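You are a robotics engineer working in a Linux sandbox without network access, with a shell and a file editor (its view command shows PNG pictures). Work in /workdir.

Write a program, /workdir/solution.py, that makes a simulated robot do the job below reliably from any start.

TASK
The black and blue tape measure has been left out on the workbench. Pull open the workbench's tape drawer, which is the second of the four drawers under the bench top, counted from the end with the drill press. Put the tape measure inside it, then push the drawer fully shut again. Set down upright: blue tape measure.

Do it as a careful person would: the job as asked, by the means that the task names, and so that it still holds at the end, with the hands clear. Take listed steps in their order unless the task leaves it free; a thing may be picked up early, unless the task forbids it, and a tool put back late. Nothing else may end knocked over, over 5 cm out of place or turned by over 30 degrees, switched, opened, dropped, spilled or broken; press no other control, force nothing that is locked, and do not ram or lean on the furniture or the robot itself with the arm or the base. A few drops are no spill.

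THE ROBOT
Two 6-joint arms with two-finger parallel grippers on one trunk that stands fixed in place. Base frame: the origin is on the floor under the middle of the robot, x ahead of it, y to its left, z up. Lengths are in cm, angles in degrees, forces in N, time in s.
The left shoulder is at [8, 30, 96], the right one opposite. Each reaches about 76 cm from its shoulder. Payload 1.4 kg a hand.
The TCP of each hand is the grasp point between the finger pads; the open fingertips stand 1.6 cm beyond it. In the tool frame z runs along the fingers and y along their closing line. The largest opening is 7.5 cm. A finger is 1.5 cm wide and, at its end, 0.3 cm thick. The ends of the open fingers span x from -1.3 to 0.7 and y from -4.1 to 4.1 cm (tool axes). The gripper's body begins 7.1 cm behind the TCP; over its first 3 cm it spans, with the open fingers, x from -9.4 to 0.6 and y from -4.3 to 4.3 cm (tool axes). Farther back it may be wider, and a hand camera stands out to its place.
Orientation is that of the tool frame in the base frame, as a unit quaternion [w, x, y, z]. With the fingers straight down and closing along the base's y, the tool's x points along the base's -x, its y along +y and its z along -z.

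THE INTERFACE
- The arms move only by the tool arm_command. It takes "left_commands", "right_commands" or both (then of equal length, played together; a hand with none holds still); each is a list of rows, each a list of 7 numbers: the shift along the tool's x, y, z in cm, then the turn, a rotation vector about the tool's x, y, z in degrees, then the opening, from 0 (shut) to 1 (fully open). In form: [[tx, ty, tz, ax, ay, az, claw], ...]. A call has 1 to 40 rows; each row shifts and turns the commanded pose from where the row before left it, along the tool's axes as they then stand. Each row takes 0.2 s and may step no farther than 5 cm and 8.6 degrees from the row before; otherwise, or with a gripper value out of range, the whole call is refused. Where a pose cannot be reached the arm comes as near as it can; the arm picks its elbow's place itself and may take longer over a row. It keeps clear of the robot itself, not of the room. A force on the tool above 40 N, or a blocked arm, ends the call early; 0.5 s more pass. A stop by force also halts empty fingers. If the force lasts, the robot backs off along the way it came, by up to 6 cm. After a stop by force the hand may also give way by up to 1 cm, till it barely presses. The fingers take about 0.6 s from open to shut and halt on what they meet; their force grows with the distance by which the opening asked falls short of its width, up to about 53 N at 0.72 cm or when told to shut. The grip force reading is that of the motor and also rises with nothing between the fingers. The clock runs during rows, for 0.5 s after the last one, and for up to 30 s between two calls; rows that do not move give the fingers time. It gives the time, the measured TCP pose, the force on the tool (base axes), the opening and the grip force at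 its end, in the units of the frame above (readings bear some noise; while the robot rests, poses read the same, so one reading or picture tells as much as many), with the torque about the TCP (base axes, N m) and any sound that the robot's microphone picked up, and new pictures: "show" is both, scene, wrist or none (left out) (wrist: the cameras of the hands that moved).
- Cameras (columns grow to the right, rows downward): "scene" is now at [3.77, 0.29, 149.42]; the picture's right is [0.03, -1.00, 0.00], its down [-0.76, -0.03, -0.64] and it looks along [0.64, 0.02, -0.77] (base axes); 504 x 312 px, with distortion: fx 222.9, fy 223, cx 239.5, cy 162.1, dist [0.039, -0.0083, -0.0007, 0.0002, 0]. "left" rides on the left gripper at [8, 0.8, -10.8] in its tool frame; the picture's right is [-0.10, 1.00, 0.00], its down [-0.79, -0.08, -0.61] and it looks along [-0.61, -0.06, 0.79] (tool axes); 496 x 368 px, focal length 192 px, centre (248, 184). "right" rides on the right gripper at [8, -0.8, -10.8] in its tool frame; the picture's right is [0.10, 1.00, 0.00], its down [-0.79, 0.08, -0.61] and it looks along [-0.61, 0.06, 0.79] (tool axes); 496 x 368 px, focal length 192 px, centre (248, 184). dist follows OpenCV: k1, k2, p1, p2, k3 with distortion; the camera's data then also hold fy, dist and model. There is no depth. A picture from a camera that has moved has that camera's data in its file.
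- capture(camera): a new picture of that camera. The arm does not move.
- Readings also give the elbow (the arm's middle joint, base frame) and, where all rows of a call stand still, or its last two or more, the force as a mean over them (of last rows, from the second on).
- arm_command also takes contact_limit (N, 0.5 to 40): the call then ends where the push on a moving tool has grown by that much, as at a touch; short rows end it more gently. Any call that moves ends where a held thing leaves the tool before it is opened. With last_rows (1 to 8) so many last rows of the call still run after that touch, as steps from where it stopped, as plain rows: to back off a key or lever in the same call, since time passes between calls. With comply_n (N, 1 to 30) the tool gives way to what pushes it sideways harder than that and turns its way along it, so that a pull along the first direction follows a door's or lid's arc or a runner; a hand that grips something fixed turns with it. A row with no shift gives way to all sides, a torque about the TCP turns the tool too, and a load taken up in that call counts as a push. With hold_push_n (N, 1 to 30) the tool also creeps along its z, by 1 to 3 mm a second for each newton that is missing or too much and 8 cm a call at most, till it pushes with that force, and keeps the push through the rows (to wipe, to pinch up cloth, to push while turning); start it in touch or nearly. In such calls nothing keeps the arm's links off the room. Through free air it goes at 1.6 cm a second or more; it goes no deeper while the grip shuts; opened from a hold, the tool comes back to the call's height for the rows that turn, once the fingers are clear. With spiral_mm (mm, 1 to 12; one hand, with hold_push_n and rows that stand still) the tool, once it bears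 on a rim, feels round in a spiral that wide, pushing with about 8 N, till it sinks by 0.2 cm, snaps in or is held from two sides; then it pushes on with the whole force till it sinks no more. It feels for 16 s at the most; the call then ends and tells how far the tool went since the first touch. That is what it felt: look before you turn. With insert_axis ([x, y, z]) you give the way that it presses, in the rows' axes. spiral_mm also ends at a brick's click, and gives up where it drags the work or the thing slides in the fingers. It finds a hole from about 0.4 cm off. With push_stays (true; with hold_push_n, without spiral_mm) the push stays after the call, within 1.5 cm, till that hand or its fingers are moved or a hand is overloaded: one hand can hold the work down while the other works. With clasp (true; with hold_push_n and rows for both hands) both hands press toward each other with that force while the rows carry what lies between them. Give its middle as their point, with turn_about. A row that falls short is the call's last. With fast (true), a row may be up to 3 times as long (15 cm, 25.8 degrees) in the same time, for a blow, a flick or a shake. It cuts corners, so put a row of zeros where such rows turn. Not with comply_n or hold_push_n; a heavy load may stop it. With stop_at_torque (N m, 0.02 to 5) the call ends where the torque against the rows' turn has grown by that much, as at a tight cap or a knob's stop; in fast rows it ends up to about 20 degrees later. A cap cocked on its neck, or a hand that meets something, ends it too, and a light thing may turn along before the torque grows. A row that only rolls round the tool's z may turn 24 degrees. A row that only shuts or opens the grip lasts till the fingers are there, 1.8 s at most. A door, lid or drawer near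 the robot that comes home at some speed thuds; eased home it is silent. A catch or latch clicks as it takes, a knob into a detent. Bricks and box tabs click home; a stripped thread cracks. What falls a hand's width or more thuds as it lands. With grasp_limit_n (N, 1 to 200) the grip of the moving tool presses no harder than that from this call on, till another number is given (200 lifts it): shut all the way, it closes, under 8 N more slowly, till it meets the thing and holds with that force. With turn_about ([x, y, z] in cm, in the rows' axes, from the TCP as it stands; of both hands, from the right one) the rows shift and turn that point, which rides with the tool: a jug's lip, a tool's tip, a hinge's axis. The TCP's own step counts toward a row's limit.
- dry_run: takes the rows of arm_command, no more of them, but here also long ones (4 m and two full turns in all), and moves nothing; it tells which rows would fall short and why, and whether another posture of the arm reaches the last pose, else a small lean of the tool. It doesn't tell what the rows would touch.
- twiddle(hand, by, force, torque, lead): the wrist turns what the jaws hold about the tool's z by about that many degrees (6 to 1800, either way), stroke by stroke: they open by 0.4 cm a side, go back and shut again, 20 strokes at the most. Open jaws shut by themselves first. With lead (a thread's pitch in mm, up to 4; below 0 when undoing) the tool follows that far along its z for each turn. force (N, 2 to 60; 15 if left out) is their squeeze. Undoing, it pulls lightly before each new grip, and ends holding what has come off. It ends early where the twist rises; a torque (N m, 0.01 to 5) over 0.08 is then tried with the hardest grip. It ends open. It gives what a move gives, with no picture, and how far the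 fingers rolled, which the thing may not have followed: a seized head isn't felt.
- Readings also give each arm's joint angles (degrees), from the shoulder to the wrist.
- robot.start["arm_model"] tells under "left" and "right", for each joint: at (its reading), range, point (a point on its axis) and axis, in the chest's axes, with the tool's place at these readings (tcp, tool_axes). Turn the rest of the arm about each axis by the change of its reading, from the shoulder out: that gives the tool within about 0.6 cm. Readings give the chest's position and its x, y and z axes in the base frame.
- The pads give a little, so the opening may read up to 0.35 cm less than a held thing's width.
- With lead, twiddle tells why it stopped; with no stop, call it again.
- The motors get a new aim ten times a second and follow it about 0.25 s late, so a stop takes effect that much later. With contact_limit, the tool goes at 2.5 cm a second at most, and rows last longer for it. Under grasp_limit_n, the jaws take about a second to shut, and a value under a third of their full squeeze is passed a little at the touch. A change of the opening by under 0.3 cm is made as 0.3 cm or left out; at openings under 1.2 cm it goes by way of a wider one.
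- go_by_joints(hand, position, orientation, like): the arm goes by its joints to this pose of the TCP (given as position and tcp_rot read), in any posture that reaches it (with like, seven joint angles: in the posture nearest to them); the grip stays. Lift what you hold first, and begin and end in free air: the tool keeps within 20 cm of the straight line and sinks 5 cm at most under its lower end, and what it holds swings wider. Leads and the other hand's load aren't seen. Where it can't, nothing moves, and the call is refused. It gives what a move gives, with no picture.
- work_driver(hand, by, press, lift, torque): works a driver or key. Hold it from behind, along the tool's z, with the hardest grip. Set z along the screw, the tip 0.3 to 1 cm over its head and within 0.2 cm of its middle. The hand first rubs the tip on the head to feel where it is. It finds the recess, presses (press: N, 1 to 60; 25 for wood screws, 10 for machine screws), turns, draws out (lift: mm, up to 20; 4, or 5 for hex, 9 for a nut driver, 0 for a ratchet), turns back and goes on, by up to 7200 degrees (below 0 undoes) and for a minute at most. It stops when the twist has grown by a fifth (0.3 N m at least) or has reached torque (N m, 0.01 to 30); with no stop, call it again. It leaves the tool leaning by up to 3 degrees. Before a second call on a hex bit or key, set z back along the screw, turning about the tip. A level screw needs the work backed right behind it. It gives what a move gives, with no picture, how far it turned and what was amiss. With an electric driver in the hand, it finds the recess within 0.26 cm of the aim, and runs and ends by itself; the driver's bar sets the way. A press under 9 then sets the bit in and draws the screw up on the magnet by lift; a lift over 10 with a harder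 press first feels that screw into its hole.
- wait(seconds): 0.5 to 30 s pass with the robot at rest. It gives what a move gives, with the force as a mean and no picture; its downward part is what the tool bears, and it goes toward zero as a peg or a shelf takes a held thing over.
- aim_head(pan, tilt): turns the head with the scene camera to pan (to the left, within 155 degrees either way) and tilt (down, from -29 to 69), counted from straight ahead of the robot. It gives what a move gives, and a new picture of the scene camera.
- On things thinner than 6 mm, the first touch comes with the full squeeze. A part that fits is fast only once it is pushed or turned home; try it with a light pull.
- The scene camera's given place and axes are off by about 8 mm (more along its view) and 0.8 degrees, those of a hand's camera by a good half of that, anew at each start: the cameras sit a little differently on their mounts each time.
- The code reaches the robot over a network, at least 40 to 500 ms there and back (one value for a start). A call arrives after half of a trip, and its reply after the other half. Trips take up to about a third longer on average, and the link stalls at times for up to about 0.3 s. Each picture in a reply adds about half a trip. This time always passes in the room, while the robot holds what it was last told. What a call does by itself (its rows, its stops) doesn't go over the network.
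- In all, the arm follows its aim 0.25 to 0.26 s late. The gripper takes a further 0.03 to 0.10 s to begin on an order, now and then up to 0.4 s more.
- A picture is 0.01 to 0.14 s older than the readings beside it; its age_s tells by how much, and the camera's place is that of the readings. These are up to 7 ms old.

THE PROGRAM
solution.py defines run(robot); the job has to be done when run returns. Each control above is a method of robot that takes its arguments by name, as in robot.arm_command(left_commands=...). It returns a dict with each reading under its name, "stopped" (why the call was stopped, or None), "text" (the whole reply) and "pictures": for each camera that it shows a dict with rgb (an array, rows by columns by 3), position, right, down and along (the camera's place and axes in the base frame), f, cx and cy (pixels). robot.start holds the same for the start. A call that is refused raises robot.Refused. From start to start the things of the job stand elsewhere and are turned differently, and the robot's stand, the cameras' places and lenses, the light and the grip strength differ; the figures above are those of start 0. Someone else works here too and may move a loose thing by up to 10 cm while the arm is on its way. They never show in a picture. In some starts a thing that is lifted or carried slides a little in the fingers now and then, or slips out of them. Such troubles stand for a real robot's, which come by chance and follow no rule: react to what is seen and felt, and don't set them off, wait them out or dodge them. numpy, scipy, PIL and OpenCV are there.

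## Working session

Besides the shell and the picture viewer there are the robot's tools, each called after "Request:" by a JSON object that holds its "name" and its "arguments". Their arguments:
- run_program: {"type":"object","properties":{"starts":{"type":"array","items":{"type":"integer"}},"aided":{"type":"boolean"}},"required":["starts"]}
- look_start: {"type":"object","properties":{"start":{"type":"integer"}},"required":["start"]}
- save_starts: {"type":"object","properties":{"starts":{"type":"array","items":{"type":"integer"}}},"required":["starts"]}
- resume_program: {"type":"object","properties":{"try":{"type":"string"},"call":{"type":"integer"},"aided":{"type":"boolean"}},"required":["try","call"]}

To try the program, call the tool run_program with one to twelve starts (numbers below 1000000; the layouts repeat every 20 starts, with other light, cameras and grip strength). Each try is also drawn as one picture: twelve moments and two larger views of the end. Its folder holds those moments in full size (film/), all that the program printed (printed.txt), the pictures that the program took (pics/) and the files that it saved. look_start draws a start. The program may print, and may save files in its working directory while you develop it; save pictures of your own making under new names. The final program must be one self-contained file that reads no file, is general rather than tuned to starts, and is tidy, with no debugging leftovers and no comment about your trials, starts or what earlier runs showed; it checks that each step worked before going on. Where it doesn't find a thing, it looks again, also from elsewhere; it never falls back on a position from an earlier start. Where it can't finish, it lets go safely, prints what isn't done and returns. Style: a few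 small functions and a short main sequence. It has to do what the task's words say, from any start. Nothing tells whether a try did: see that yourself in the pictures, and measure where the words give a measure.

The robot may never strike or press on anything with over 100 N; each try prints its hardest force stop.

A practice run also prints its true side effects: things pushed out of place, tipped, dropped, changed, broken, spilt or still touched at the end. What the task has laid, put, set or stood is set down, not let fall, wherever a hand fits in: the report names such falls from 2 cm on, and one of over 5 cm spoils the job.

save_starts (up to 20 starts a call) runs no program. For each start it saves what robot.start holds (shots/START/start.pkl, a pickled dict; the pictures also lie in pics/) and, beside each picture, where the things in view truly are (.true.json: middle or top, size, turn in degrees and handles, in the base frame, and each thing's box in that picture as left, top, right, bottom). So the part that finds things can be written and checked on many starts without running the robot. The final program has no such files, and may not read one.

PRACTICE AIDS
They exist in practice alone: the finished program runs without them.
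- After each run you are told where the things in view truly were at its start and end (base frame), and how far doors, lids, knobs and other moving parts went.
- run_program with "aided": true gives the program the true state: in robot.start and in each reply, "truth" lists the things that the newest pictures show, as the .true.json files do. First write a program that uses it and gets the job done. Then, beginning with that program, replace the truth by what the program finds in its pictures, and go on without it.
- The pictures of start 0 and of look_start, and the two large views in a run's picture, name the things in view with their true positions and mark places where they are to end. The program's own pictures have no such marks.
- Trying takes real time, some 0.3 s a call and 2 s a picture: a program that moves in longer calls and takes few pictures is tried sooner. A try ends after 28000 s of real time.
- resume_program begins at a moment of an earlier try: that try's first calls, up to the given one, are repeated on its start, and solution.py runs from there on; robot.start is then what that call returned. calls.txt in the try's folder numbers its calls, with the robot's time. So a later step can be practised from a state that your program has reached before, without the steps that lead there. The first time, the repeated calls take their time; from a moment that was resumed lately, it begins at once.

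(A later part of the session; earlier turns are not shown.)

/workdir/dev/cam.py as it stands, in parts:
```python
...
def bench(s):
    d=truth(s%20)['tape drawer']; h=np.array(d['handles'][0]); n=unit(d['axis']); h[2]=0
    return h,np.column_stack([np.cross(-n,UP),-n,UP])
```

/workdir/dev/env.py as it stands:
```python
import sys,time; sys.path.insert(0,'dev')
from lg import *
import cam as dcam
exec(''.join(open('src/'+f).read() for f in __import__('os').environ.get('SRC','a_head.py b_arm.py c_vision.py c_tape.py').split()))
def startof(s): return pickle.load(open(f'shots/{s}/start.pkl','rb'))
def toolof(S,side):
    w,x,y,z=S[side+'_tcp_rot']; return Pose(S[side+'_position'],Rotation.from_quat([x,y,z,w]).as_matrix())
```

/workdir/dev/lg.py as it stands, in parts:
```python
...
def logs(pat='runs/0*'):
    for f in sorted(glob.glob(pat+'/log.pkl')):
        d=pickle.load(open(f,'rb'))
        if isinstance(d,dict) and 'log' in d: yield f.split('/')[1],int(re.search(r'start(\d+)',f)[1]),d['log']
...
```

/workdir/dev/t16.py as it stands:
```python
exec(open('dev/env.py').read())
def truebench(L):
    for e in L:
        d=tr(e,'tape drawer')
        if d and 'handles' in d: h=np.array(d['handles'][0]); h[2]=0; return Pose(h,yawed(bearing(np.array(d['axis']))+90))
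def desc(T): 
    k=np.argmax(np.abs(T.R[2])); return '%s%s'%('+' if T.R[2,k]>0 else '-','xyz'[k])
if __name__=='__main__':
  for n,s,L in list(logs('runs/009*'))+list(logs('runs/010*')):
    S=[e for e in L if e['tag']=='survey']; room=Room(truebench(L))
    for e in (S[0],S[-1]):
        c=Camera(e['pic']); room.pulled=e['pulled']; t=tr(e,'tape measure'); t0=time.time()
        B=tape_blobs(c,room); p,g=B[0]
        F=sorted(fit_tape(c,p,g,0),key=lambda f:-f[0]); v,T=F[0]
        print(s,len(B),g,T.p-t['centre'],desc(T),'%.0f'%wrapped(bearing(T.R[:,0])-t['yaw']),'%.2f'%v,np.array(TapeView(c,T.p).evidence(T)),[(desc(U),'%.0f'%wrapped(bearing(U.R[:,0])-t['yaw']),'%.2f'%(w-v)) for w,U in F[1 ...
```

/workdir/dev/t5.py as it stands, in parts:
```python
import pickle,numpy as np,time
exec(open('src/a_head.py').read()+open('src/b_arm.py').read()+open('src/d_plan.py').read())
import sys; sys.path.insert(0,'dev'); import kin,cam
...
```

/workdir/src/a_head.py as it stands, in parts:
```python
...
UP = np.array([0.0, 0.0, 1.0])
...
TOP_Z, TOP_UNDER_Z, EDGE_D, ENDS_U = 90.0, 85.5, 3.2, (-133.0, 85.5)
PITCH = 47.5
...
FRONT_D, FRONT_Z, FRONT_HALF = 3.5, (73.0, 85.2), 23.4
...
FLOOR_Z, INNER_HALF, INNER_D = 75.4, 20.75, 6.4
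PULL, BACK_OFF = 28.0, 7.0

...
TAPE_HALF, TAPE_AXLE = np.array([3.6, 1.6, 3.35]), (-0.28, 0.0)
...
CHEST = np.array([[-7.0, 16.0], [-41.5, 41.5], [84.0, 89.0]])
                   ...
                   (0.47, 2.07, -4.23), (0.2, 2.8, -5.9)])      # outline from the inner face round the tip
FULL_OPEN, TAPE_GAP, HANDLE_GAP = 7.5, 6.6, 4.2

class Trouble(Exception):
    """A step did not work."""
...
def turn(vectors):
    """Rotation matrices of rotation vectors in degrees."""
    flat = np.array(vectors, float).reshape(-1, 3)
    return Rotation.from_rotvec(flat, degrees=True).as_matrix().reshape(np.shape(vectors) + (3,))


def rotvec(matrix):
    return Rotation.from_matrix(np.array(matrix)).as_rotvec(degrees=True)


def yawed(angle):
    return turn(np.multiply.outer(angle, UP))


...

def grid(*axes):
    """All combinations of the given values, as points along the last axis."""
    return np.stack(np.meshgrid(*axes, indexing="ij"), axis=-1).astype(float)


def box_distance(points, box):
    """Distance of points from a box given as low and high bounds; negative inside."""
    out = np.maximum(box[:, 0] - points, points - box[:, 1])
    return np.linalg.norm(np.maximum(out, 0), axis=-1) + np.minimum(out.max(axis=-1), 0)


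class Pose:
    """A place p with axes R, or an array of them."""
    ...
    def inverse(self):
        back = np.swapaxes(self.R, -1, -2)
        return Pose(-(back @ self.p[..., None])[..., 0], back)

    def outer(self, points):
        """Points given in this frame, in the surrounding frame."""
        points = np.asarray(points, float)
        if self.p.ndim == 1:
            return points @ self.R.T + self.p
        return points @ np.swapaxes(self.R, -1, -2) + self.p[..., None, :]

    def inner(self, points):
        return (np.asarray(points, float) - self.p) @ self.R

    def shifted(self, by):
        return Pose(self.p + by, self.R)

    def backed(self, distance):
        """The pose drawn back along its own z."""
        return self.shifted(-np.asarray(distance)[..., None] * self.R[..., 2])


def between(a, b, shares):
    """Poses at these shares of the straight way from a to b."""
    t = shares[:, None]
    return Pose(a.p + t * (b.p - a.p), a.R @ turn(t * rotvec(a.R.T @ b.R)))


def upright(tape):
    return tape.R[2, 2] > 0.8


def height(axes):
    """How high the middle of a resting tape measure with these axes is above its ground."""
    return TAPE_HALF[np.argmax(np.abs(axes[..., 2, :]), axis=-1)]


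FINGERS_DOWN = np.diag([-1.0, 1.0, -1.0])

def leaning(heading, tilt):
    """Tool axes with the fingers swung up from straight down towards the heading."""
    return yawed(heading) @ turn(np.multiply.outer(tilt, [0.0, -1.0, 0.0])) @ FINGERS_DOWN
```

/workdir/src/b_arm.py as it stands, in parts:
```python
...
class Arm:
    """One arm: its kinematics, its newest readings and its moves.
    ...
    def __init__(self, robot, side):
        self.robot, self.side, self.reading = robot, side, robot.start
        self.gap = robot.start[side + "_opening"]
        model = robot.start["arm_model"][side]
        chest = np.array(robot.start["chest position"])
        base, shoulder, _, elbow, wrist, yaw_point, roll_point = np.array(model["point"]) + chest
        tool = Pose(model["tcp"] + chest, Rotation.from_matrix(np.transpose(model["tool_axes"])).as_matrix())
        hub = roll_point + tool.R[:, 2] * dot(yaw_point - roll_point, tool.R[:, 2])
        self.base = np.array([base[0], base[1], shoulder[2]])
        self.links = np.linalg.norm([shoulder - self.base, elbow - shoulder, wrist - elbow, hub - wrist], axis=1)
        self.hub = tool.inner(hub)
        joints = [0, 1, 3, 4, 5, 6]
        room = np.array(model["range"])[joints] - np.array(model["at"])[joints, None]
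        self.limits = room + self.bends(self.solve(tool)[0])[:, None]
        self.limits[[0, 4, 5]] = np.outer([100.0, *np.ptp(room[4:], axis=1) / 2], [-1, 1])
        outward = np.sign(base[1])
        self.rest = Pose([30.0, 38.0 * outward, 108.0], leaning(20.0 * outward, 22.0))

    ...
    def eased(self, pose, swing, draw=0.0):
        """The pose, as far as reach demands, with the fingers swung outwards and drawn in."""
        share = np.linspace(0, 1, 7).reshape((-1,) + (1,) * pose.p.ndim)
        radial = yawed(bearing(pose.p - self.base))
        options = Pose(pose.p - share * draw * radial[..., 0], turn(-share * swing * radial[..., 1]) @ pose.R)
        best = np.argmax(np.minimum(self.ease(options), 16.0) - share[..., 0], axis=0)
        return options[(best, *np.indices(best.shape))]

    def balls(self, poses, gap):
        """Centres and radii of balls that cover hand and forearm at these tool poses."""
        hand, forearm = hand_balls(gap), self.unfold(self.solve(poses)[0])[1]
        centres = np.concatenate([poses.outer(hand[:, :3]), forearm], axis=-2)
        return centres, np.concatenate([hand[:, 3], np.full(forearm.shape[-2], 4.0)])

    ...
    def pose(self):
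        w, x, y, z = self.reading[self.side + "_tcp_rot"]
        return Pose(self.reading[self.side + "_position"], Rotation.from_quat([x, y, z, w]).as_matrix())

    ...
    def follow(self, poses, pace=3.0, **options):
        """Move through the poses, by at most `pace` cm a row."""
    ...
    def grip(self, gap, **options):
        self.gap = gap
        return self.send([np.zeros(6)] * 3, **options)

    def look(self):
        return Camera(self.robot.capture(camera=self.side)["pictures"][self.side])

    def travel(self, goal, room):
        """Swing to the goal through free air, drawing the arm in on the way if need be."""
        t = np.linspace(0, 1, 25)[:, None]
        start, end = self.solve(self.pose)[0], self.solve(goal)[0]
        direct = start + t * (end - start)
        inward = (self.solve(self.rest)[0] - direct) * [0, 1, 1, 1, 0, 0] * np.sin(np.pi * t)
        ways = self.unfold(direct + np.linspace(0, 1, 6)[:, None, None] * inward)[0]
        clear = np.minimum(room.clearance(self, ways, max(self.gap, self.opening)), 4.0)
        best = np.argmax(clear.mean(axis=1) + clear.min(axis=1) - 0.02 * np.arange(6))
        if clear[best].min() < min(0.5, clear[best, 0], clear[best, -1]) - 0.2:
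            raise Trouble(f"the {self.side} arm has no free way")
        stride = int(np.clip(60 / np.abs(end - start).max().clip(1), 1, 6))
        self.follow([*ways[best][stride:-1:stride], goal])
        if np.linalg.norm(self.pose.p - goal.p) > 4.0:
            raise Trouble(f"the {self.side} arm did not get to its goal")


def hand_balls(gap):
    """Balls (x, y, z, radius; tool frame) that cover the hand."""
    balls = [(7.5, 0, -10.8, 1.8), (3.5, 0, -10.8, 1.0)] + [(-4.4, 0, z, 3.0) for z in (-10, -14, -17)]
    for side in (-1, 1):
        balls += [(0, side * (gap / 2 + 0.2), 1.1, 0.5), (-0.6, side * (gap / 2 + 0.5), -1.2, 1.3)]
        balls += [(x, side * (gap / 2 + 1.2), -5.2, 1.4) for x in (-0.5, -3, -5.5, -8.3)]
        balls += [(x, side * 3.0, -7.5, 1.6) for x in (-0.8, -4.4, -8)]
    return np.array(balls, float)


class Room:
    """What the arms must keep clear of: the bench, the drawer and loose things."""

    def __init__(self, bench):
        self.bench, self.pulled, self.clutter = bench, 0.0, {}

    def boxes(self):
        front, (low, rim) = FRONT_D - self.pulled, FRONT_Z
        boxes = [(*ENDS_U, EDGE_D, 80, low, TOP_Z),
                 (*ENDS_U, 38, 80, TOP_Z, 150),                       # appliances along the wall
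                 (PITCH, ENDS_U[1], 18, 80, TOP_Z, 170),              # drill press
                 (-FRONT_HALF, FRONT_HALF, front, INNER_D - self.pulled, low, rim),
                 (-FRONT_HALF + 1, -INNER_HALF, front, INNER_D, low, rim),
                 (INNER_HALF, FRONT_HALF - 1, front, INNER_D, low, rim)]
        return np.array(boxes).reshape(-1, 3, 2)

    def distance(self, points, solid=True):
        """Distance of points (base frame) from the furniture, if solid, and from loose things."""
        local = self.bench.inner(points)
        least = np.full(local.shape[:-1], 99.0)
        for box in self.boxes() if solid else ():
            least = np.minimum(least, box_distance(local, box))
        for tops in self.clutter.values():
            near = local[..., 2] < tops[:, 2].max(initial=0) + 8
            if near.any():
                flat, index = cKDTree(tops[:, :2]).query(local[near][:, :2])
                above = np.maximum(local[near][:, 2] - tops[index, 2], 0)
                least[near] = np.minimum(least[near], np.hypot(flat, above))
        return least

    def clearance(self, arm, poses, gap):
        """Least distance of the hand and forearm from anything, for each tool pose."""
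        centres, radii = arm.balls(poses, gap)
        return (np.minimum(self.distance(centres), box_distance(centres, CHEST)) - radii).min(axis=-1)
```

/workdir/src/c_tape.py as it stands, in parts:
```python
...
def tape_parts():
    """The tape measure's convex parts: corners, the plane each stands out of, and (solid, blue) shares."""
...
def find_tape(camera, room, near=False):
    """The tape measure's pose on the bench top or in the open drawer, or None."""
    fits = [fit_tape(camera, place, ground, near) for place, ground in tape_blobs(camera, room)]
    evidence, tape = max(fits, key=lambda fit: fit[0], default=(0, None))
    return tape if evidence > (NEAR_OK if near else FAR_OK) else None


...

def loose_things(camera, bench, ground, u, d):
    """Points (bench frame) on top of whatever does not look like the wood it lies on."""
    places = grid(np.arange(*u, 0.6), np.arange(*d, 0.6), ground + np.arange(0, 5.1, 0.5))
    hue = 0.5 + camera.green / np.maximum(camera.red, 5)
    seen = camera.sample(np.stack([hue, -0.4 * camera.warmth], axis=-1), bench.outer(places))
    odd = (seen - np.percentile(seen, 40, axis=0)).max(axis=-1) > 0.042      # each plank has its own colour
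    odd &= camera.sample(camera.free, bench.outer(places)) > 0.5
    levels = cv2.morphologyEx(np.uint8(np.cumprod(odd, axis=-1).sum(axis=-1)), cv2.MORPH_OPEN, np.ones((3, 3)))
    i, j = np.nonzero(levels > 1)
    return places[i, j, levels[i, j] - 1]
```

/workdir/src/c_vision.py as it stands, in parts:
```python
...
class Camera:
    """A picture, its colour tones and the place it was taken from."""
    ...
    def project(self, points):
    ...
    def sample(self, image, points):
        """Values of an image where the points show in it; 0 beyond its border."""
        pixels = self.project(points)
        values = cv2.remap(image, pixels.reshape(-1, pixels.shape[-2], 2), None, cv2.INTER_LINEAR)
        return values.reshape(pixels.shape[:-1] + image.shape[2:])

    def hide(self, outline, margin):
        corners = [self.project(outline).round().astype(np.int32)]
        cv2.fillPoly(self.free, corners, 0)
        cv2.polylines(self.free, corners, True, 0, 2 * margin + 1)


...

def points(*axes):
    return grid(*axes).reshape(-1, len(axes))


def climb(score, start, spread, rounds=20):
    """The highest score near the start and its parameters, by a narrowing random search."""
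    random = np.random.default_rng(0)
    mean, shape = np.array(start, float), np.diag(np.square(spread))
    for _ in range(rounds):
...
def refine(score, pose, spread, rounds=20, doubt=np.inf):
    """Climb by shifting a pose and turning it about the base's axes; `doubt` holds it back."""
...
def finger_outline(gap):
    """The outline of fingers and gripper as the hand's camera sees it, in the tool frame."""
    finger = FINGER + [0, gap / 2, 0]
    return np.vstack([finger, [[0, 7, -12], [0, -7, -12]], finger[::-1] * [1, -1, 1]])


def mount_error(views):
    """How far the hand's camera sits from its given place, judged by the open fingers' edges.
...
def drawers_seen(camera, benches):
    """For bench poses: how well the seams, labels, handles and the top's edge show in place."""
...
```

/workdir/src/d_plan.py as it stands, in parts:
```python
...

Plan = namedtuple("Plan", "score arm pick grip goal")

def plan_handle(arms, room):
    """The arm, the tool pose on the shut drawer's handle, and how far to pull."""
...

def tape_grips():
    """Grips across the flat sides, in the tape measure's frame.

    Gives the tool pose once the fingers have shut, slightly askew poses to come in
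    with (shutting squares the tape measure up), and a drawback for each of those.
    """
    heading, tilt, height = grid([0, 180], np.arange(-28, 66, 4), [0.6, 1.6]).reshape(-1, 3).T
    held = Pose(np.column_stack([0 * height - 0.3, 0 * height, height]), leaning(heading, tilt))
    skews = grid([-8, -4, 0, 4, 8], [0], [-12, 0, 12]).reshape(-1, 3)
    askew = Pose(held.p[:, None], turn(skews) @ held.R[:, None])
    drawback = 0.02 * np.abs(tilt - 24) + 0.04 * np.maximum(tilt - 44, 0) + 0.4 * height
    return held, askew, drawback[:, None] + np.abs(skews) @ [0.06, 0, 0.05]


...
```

View /workdir/viz/a.png

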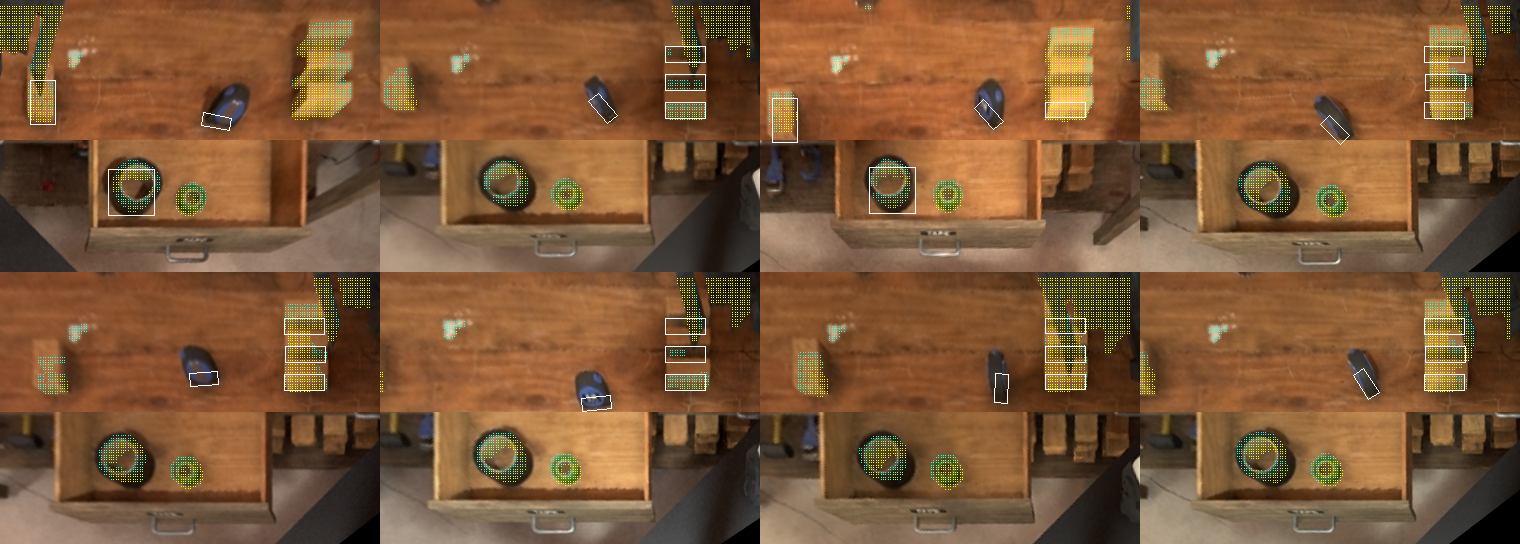

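```bash
cd /workdir && cp -r src src_v1 && python - <<'EOF'
import re
# ---------- head
s=open('src/a_head.py').read()
s=s.replace("PULL, BACK_OFF = 28.0, 7.0","PULL, BACK_OFF, LOOSE_HEIGHT = 29.0, 7.0, 4.5")
s=s.replace('''FINGERS_DOWN =''','''def levelled(tape, ground):
    """The pose of a seen tape measure, set squarely on its ground."""
    axis = np.argmax(np.abs(tape.R[2]))
    axes = turn(np.degrees(np.cross(tape.R[:, axis] * np.sign(tape.R[2, axis]), UP))) @ tape.R
    return Pose([*tape.p[:2], ground + height(axes)], axes)


def ground_of(tape):
    return TOP_Z if tape.p[2] > TOP_UNDER_Z else FLOOR_Z


FINGERS_DOWN =''')
s=s.replace('''def grid(*axes):''','''def norm(vectors):
    return np.linalg.norm(vectors, axis=-1)


def grid(*axes):''')
s=s.replace('''def box_distance(points, box):
    """Distance of points from a box given as low and high bounds; negative inside."""
    out = np.maximum(box[:, 0] - points, points - box[:, 1])
    return np.linalg.norm(np.maximum(out, 0), axis=-1)''','''def points(*axes):
    return grid(*axes).reshape(-1, len(axes))


def box_distance(places, box):
    """Distance of places from a box given as low and high bounds; negative inside."""
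    out = np.maximum(box[:, 0] - places, places - box[:, 1])
    return norm(np.maximum(out, 0))''')
open('src/a_head.py','w').write(s)
# ---------- arm
s=open('src/b_arm.py').read()
s=s.replace("Pose([30.0, 38.0 * outward, 108.0], leaning(20.0 * outward, 22.0))","Pose([26.0, 45.0 * outward, 108.0], leaning(40.0 * outward, 22.0))\n        self.mount = np.zeros(3)")
s=s.replace('''    def look(self):
        return Camera(self.robot.capture(camera=self.side)["pictures"][self.side])
''','''    def look(self):
        """A new picture from the hand, with the fingers masked out."""
        self.reading = self.robot.capture(camera=self.side)
        camera = Camera(self.reading["pictures"][self.side])
        camera.pose = camera.pose.shifted(self.pose.R @ self.mount)
        camera.hide(camera.project(self.pose.outer(finger_outline(self.opening))), 2)
        return camera

    def get_ready(self):
        """Rise to the rest pose, and learn from the open fingers where the hand's camera sits."""
        views = [(self.pose, Camera(self.reading["pictures"][self.side]))]
        self.gap = FULL_OPEN
        self.follow([self.eased(self.pose.shifted(13.0 * UP), 20.0), self.rest])
        camera = self.look()
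        views.append((self.pose, camera))
        for tool, camera in views:
            camera.pose = tool.inverse() @ camera.pose
        self.mount = mount_error([camera for _, camera in views])
''')
s=s.replace('''            raise Trouble(f"the {self.side} arm did not get to its goal")
''','''            raise Trouble(f"the {self.side} arm did not get to its goal")

    def withdraw(self, room):
        """Draw the open fingers up and back from what is between them, and go to rest."""
        for _ in range(4):
            if self.pose.p[2] > TOP_Z + 11:
                break
            back = -self.pose.R[:, 2]
            directions = np.array([UP, (2 * UP + back) / 3, (UP + 2 * back) / 3, back])
            ways = self.eased(self.pose.shifted(np.linspace(2, 10, 5)[:, None, None] * directions), 10.0)
            clear = np.minimum(room.clearance(self, ways, self.gap), 3.0)
            self.follow(ways[:, np.argmax(clear.min(axis=0) + clear.mean(axis=0) + directions[:, 2])], pace=2.1)
        if norm(self.pose.p - self.rest.p) > 4.0:
            self.travel(self.rest, room)
''')
a=s.index('class Room')
s=s[:a]+'''class Room:
    """What the arms must keep clear of: the bench, the drawer and loose things."""

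    def __init__(self, bench, pulled=0.0, loose=()):
        self.bench, self.pulled, self.loose = bench, pulled, loose      # loose: (footprints, their top)
        self.head_error = np.zeros(3)

    def with_tape(self, tape):
        outline = self.bench.inner(tape.outer(points([-3, -1, 1, 3], [-1.5, 1.5], [-3, -1, 1, 3])))
        return Room(self.bench, self.pulled, [*self.loose, (cKDTree(outline[:, :2]), outline[:, 2].max() + 0.5)])

    def boxes(self):
        front, (low, rim) = FRONT_D - self.pulled, FRONT_Z
        boxes = [(*ENDS_U, EDGE_D, 80, TOP_UNDER_Z, TOP_Z),
                 (ENDS_U[0], -INNER_HALF, FRONT_D, 80, low, TOP_Z),   # the other drawers
                 (INNER_HALF, ENDS_U[1], FRONT_D, 80, low, TOP_Z),
                 (*ENDS_U, 38, 80, TOP_Z, 150),                       # appliances along the wall
                 (PITCH, ENDS_U[1], 18, 80, TOP_Z, 170),              # drill press
                 (-FRONT_HALF, FRONT_HALF, front, 80, low, FLOOR_Z),
                 (-FRONT_HALF, FRONT_HALF, front, INNER_D - self.pulled, low, rim),
                 (-FRONT_HALF + 1, -INNER_HALF, front, INNER_D, low, rim),
                 (INNER_HALF, FRONT_HALF - 1, front, INNER_D, low, rim)]
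        return np.array(boxes).reshape(-1, 3, 2)

    def distance(self, places):
        local = self.bench.inner(places)
        least = np.min([box_distance(local, box) for box in self.boxes()], axis=0)
        for footprints, top in self.loose:
            above = np.maximum(local[..., 2] - top, 0)
            near = above < np.minimum(least, 10.0)
            flat = footprints.query(local[near][:, :2], distance_upper_bound=10.0)[0]
            least[near] = np.minimum(least[near], np.hypot(flat, above[near]))
        return least

    def clearance(self, arm, poses, gap):
        """Least distance of the hand and forearm from anything, for each tool pose."""
        centres, radii = arm.balls(poses, gap)
        return (np.minimum(self.distance(centres), box_distance(centres, CHEST)) - radii).min(axis=-1)
'''
open('src/b_arm.py','w').write(s)
# ---------- vision
s=open('src/c_vision.py').read()
s=s.replace('''def points(*axes):
    return grid(*axes).reshape(-1, len(axes))


''','')
s=s.replace("corners = [self.project(outline).round().astype(np.int32)]","corners = [outline.round().astype(np.int32)]")
open('src/c_vision.py','w').write(s)
s=open('src/c_tape.py').read()
a=s.index('def loose_things')
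s=s[:a]+'''def loose_things(camera, room, tape):
    """Footprints and tops of all else on the bench top and in the drawer that is not their wood."""
    camera.hide(cv2.convexHull(camera.project(tape.outer(tape_parts()[0][0]))), 3)
    tones = np.stack([camera.green / np.maximum(camera.red, 5), -0.4 * camera.warmth], axis=-1)
    things = []
    for ground, u, d in ((TOP_Z, (-45, 48), (EDGE_D + 2, 37)),
                         (FLOOR_Z, (-INNER_HALF, INNER_HALF), (INNER_D - room.pulled, INNER_D))):
        places = grid(np.arange(*u, 0.6), np.arange(*d, 0.6), [ground + 0.6, ground + 1.6])
        seen = camera.sample(tones, room.bench.outer(places))
        odd = (seen - np.percentile(seen, 40, axis=0)).max(axis=-1) > 0.042      # each plank has its own colour
        odd &= camera.sample(camera.free, room.bench.outer(places)) > 0.5
        covered = cv2.morphologyEx(np.uint8(odd.all(axis=-1)), cv2.MORPH_OPEN, np.ones((3, 3))) > 0
        things.append((cKDTree(places[covered][:, 0, :2]), ground + LOOSE_HEIGHT))
    return things
'''
open('src/c_tape.py','w').write(s)
EOF
python - <<'EOF'
s=open('/workdir/src/d_plan.py').read()
a=s.index('def tape_grips')
s=s[:a].replace('"score arm pick grip goal"','"score arm gap pick grip way"')+'''def plan_look(arm, room, target, like):
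    """A tool pose with axes near `like` from which the hand's camera sees the target from above, or None."""
    turns = points(*[np.arange(-48, 49, 12)] * 3)
    looks = Pose(target, turn(turns) @ like)[:, None].backed(np.array([10.0, 13.0, 17.0]))
    sight = looks.outer([HAND_CAMERA])[..., 0, :] - target
    ease = arm.ease(looks)
    score = 0.1 * np.minimum(ease, 15) + 3 * np.minimum(sight[..., 2] / norm(sight), 0.7) - 0.025 * norm(turns)[:, None]
    score -= [0.0, 0.2, 0.6]
    usable = (ease > 4) & (score > np.median(score))
    clear = room.clearance(arm, looks[usable], FULL_OPEN)
    if not (clear > 1.5).any():
        return None
    return looks[usable][np.argmax(score[usable] + np.minimum(clear, 3.5) - 99 * (clear <= 1.5))]


def resting_axes(tape):
    """Axes in the tape measure's frame with z up; where it lies, x points from its round top to its base."""
    if upright(tape):
        return np.eye(3)
    side = np.sign(tape.R[2, 1])
    return np.transpose([-UP, [-side, 0, 0], [0, side, 0]])


def tape_grips(tape):
    """Grips in the tape measure's frame: across its flat sides if it stands, else across its rim.

    Gives the tool poses once the fingers have shut, slightly askew poses to come in
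    with (shutting squares the tape measure up), and a drawback for each of those.
    """
    axes = resting_axes(tape)
    if upright(tape):
        heading, tilt, level = points([0, 180], np.arange(-28, 66, 4), [0.6, 1.6]).T
        skews = points([-8, -4, 0, 4, 8], [0], [-12, 0, 12])
        drawback = 0.02 * np.abs(tilt - 24) + 0.04 * np.maximum(tilt - 44, 0) + 0.4 * level
    else:
        heading, tilt, level = points([0, 90, 180, 270], np.arange(-32, 57, 4), [0.6]).T
        skews = points([-8, 0, 8], [-8, 0, 8], [-15, 0, 15])
        drawback = 0.01 * np.abs(tilt - 15) + 0.5 * (heading % 180 > 0)
    held = Pose([*TAPE_AXLE[:1], 0, 0] + np.outer(level, axes[:, 2]), axes @ leaning(heading, tilt))
    askew = Pose(held.p[:, None], turn(skews @ axes.T) @ held.R[:, None])
    return held, askew, drawback[:, None] + np.abs(skews) @ [0.06, 0.06, 0.05]


def way_in(arm, tool):
    """Tool poses that lead in to a grip."""
    return [arm.eased(tool.backed(distance), 2.0 * distance) for distance in (6.0, 2.5, 0.0)]


def rate_picks(arm, room, tools, gap):
    """How well the arm can come in to each tool pose and lift from it; -99 where it cannot."""
    poses = [*way_in(arm, tools)[:2], arm.eased(tools.shifted(2.5 * UP), 6.0, 2.0)]
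    ease = np.min([arm.ease(tools), *(arm.ease(pose) + 4 for pose in poses)], axis=0)
    usable, clear = ease > 4.0, np.zeros(ease.shape)
    leeway = UP * (gap == FULL_OPEN)        # the fingertips may graze the ground beside a lying tape measure
    clear[usable] = np.min([room.clearance(arm, pose[usable].shifted(leeway), gap) for pose in (tools, *poses)], axis=0)
    rating = 0.1 * np.minimum(ease, 18.0) + np.minimum(clear, 2.2)
    return np.where(usable & (clear > -0.3), rating, -99.0)


def spots(room, u, d, ground, axes):
    """Poses of the tape measure resting with these axes up, over a grid of the bench frame and at all
    headings, and how far each keeps from other things."""
    u, d, heading = points(u, d, np.arange(-180, 180, 15)).T
    tapes = room.bench @ Pose(np.column_stack([u, d, 0 * u + ground + height(axes.T)]), yawed(heading) @ axes.T)
    outline = tapes.outer(points([-3.4, 0, 3.4], [-1.5, 1.5], [-3, 3]))
    u, d, _ = np.moveaxis(room.bench.inner(outline), -1, 0)
    if ground == TOP_Z:
        clear = d - EDGE_D
    else:
        clear = np.min([INNER_HALF - np.abs(u), d - INNER_D + room.pulled, EDGE_D - 1 - d], axis=0)
    for footprints, _ in room.loose:
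        clear = np.minimum(clear, footprints.query(np.stack([u, d], axis=-1), distance_upper_bound=5.0)[0])
    return tapes, clear.min(axis=-1)


def drawer_goals(room):
    """Upright poses on free spots of the drawer's floor, and their worth."""
    goals, clear = spots(room, np.arange(-16, 17, 2.0), np.arange(INNER_D + 5 - room.pulled, 0, 2.0), FLOOR_Z, np.eye(3))
    return goals[clear > 2.0], np.minimum(clear, 4.5)[clear > 2.0]


def bench_goals(room, arm, tape, axes):
    """Poses on free spots of the bench top from which the arm can take the tape measure better, and their worth."""
    goals, clear = spots(room, np.arange(-30, 31, 3.0), np.arange(EDGE_D + 6, 25, 3.0), TOP_Z, axes)
    next_grips = leaning(np.array([[0.0], [180.0]]), 32.0) if axes[2, 2] else leaning(np.zeros((1, 1)), 48.0)
    tools = goals @ Pose(axes[:, 2], axes @ next_grips)
    ease = arm.ease(tools)
    ease[ease > 8] *= room.clearance(arm, tools[ease > 8].shifted(UP), FULL_OPEN) > 1.0
    worth = np.minimum(clear, 5.0) + 0.1 * np.minimum(ease.max(axis=0), 15.0) - 0.08 * norm(goals.p - tape.p)
    usable = (clear > 2.5) & (ease.max(axis=0) > 8.0)
    return goals[usable], worth[usable]


def carry_way(arm, room, grip, gap, tape, goal):
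    """Tool poses that lift the tape measure, carry it low over bench and drawer and lower it to the goal, or None."""
    for lift in (2.5, 6.5):
        level = TOP_Z + TAPE_HALF[2] + lift
        start, end = (pose.shifted((level - pose.p[2]) * UP) for pose in (tape, goal))
        parts = [between(a, b, np.linspace(0, 1, count)[1:])
                 for a, b, count in ((tape, start, 3 + 3 * (level > tape.p[2] + 10)), (start, end, 9), (end, goal, 5))]
        u, d, z = room.bench.inner(np.vstack([part.p for part in parts])).T
        u = np.where(d < EDGE_D + 3, np.clip(u, 3 - INNER_HALF, INNER_HALF - 3), u)
        if ground_of(tape) == FLOOR_Z:
            d[:5] = np.minimum(d[:5], EDGE_D - 5.5)
        way = Pose(room.bench.outer(np.column_stack([u, d, z])), np.vstack([part.R for part in parts]))
        tools = arm.eased(way @ grip, 10.0, 2.5)
        over = way.outer(points([-3.4, 3.4], [-1.5, 1.5], [-3.3, 3.3]))[len(parts[0].p):-4]
        if arm.ease(tools).min() > 4.0 and room.clearance(arm, tools[1:-1], gap).min() > 0.7:
            if lift > 3 or room.distance(over).min() > 1.5:
                return Pose(np.vstack([tools.p[:-1], (goal @ grip).p]), np.vstack([tools.R[:-1], [(goal @ grip).R]]))
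    return None


def plan_set_down(arm, room, grip, gap, tape, goals, worth):
    """The score of the best goal that the arm can bring the tape measure to with this grip, and the way there."""
    tools = goals @ grip
    ease = arm.ease(tools)
    usable = np.flatnonzero((ease > 4.0) & (tools.R[:, 2, 2] < -0.3))
    if not len(usable):
        return None
    raised = 0.0 if upright(goals[0]) else 2.0
    clear = room.clearance(arm, tools[usable].shifted(raised * UP), gap)
    usable, clear = usable[clear > 1.2], clear[clear > 1.2]
    clear = np.minimum(room.clearance(arm, tools[usable].shifted(3 * UP), gap), clear + 3)
    twist = np.degrees(np.arccos(np.clip((np.sum(goals.R[usable] * tape.R, axis=(1, 2)) - 1) / 2, -1, 1)))
    score = worth[usable] + np.minimum(clear, 4.5) + 0.08 * np.minimum(ease[usable], 15.0) - 0.005 * twist
    for index in np.argsort(-score)[:40:3]:
        way = carry_way(arm, room, grip, gap, tape, goals[usable[index]])
        if way:
            return score[index], way
    return None


def plan_move(arms, room, tape):
    """A grip and a way to stand the tape measure in the drawer or, failing that, to a handier pose on the bench."""
    held, askew, drawback = tape_grips(tape)
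    gap = TAPE_GAP if upright(tape) else FULL_OPEN
    ratings = [(arm, rate_picks(arm, room, tape @ askew, gap) - drawback) for arm in arms]
    aims = (lambda arm: drawer_goals(room), lambda arm: bench_goals(room, arm, tape, np.eye(3)),
            lambda arm: bench_goals(room, arm, tape, resting_axes(tape)))
    for aim in aims:
        plans = []
        for arm, table in ratings:
            rating, skew = table.max(axis=1), table.argmax(axis=1)
            goals, found = aim(arm), len(plans)
            for i in np.argsort(-rating)[:np.sum(rating > -50)]:
                squared = tape @ askew[i, skew[i]] @ held[i].inverse()
                best = plan_set_down(arm, room, held[i], gap - 0.6 * upright(tape), squared, *goals)
                if best:
                    plans.append(Plan(best[0] + 2 * rating[i], arm, gap, askew[i, skew[i]], held[i], best[1]))
                if len(plans) == found + 10:
                    break
        if plans:
            return max(plans, key=lambda plan: plan.score)
    raise Trouble("the tape measure cannot be reached")
'''
open('/workdir/src/d_plan.py','w').write(s)
s=open('/workdir/src/a_head.py').read()
s=s.replace("FULL_OPEN, TAPE_GAP","HAND_CAMERA = (8.0, 0.0, -10.8)\nFULL_OPEN, TAPE_GAP")
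open('/workdir/src/a_head.py','w').write(s)
EOF
cd /workdir && sed -i "s/c_tape.py'/c_tape.py d_plan.py'/" dev/env.py && cat > dev/t21.py <<'EOF'
exec(open('dev/t16.py').read().split("if __name__")[0])
class R0:
    def __init__(s,S): s.start=S
def setup(s,L):
    arms=[Arm(R0(startof(s)),k) for k in('left','right')]
    e=[e for e in L if e['tag']=='survey'][0]; B=truebench(L); c=Camera([e for e in L if e['tag']=='aim'][0]['pic'])
    Bs=refine(lambda B: drawers_seen(c,B), B, [1.2,1.2,0,0,0,1],16)[1]; room=Room(Bs,e['pulled']); c=Camera(e['pic'])
    T=find_tape(c,room); room.loose=loose_things(c,room,T); room.bench=B
    return arms,room,B@Bs.inverse()@T
def tell(room,plan):
    G=plan.way[-1]@plan.grip.inverse(); 
    return '%s %.1f goal %s %s tilt %.0f'%(plan.arm.side[0],plan.score,room.bench.inner(G.p).round(),desc(G),np.degrees(np.arccos(-plan.way.R[-1,2,2])))
ALL=list(logs('runs/009*'))+list(logs('runs/010*'))
if __name__=='__main__':
  for n,s,L in ALL:
    arms,room,T=setup(s,L); t0=time.time(); print(s,'rest',np.array([[a.ease(a.rest),room.clearance(a,a.rest[None],7.5)[0]] for a in arms]).ravel().round(),'pull %.0f'%plan_handle(arms,Room(room.bench))[2],end=' ')
    plan=plan_move(arms,room,T); pick=T@plan.pick; t1=time.time(); look=plan_look(plan.arm,room.with_tape(T),T.p,pick.R)
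    print(tell(room,plan),'pick tilt %.0f'%np.degrees(np.arccos(-pick.R[2,2])),'clear %.1f'%room.clearance(plan.arm,pick[None],6.6)[0],'look',rotvec(look.R@pick.R.T).round(),norm(look.p-T.p).round(),'%.1fs %.1fs'%(t1-t0,time.time()-t1))
EOF
python dev/t21.py
```

```text
0 rest [10. 20. 10.  5.] pull 29 r 16.4 goal [ 12. -10.  79.] +z tilt 16 pick tilt 16 clear 2.4 look [ -0. -12.  -0.] 10.0 0.3s 0.0s
13 rest [10. 17. 10. 20.] pull 29 l 10.1 goal [12. -8. 79.] +z tilt 60 pick tilt 61 clear 1.9 look [36. -0. -0.] 10.0 0.2s 0.0s
2 rest [10. 20. 10. 10.] pull 29 r 16.1 goal [12. -8. 79.] +z tilt 20 pick tilt 20 clear 2.4 look [0. 0. 0.] 10.0 0.3s 0.0s
3 rest [10. 20. 10.  5.] pull 27 r 15.8 goal [12. -7. 79.] +z tilt 20 pick tilt 20 clear 2.4 look [0. 0. 0.] 10.0 0.3s 0.0s
4 rest [10. 20. 10. 20.] pull 26 r 13.5 goal [10. -5. 79.] +z tilt 48 pick tilt 48 clear 2.7 look [-12.  -0.  -0.] 10.0 0.2s 0.0s
5 rest [10. 20. 10. 10.] pull 29 r 16.3 goal [12. -8. 79.] +z tilt 16 pick tilt 16 clear 2.4 look [ -0. -12.  -0.] 10.0 0.3s 0.0s
11 rest [10. 20. 10.  5.] pull 29 r 15.7 goal [12. -6. 79.] +z tilt 24 pick tilt 24 clear 2.2 look [ 12. -12.   0.] 10.0 0.3s 0.0s
12 rest [10. 20. 10.  5.] pull 29 r 10.7 goal [ 12. -10.  79.] +z tilt 20 pick tilt 20 clear -0.3 look [ 12. -12.   0.] 10.0 0.3s 0.0s
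14 rest [10. 20. 10.  5.] pull 29 r 15.5 goal [12. -9. 79.] +z tilt 28 pick tilt 28 clear 2.5 look [0. 0. 0.] 10.0 0.3s 0.0s
15 rest [10. 20. 10.  5.] pull 29 r 14.4 goal [10. -7. 79.] +z tilt 32 pick tilt 33 clear 2.0 look [12. -0. -0.] 10.0 0.2s 0.0s
16 rest [10. 20. 10.  5.] pull 29 r 15.0 goal [10. -7. 79.] +z tilt 32 pick tilt 32 clear 2.3 look [0. 0. 0.] 10.0 0.2s 0.0s
17 rest [10. 20. 10.  5.] pull 27 r 16.2 goal [ 12. -10.  79.] +z tilt 16 pick tilt 16 clear 2.4 look [ -0. -12.   0.] 10.0 0.2s 0.0s
18 rest [10. 20. 10. 10.] pull 29 r 16.5 goal [12. -7. 79.] +z tilt 24 pick tilt 24 clear 2.4 look [-0.  0. 12.] 10.0 0.3s 0.0s
19 rest [10. 20. 10.  5.] pull 29 r 16.3 goal [12. -6. 79.] +z tilt 24 pick tilt 24 clear 2.4 look [ 12. -12.   0.] 10.0 0.3s 0.0s
6 rest [10. 20. 10.  5.] pull 29 r 16.2 goal [12. -6. 79.] +z tilt 24 pick tilt 24 clear 2.4 look [ 12. -12.  -0.] 10.0 0.3s 0.0s
7 rest [10. 20. 10.  5.] pull 29 r 16.4 goal [12. -8. 79.] +z tilt 20 pick tilt 20 clear 2.4 look [  0. -12.  -0.] 10.0 0.2s 0.0s
8 rest [10. 20. 10.  5.] pull 29 r 16.4 goal [12. -8. 79.] +z tilt 20 pick tilt 20 clear 2.4 look [ 12. -12.   0.] 10.0 0.2s 0.0s
9 rest [10. 20. 10.  5.] pull 29 r 14.8 goal [10. -6. 79.] +z tilt 32 pick tilt 32 clear 2.3 look [12.  0. 12.] 10.0 0.2s 0.0s
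```

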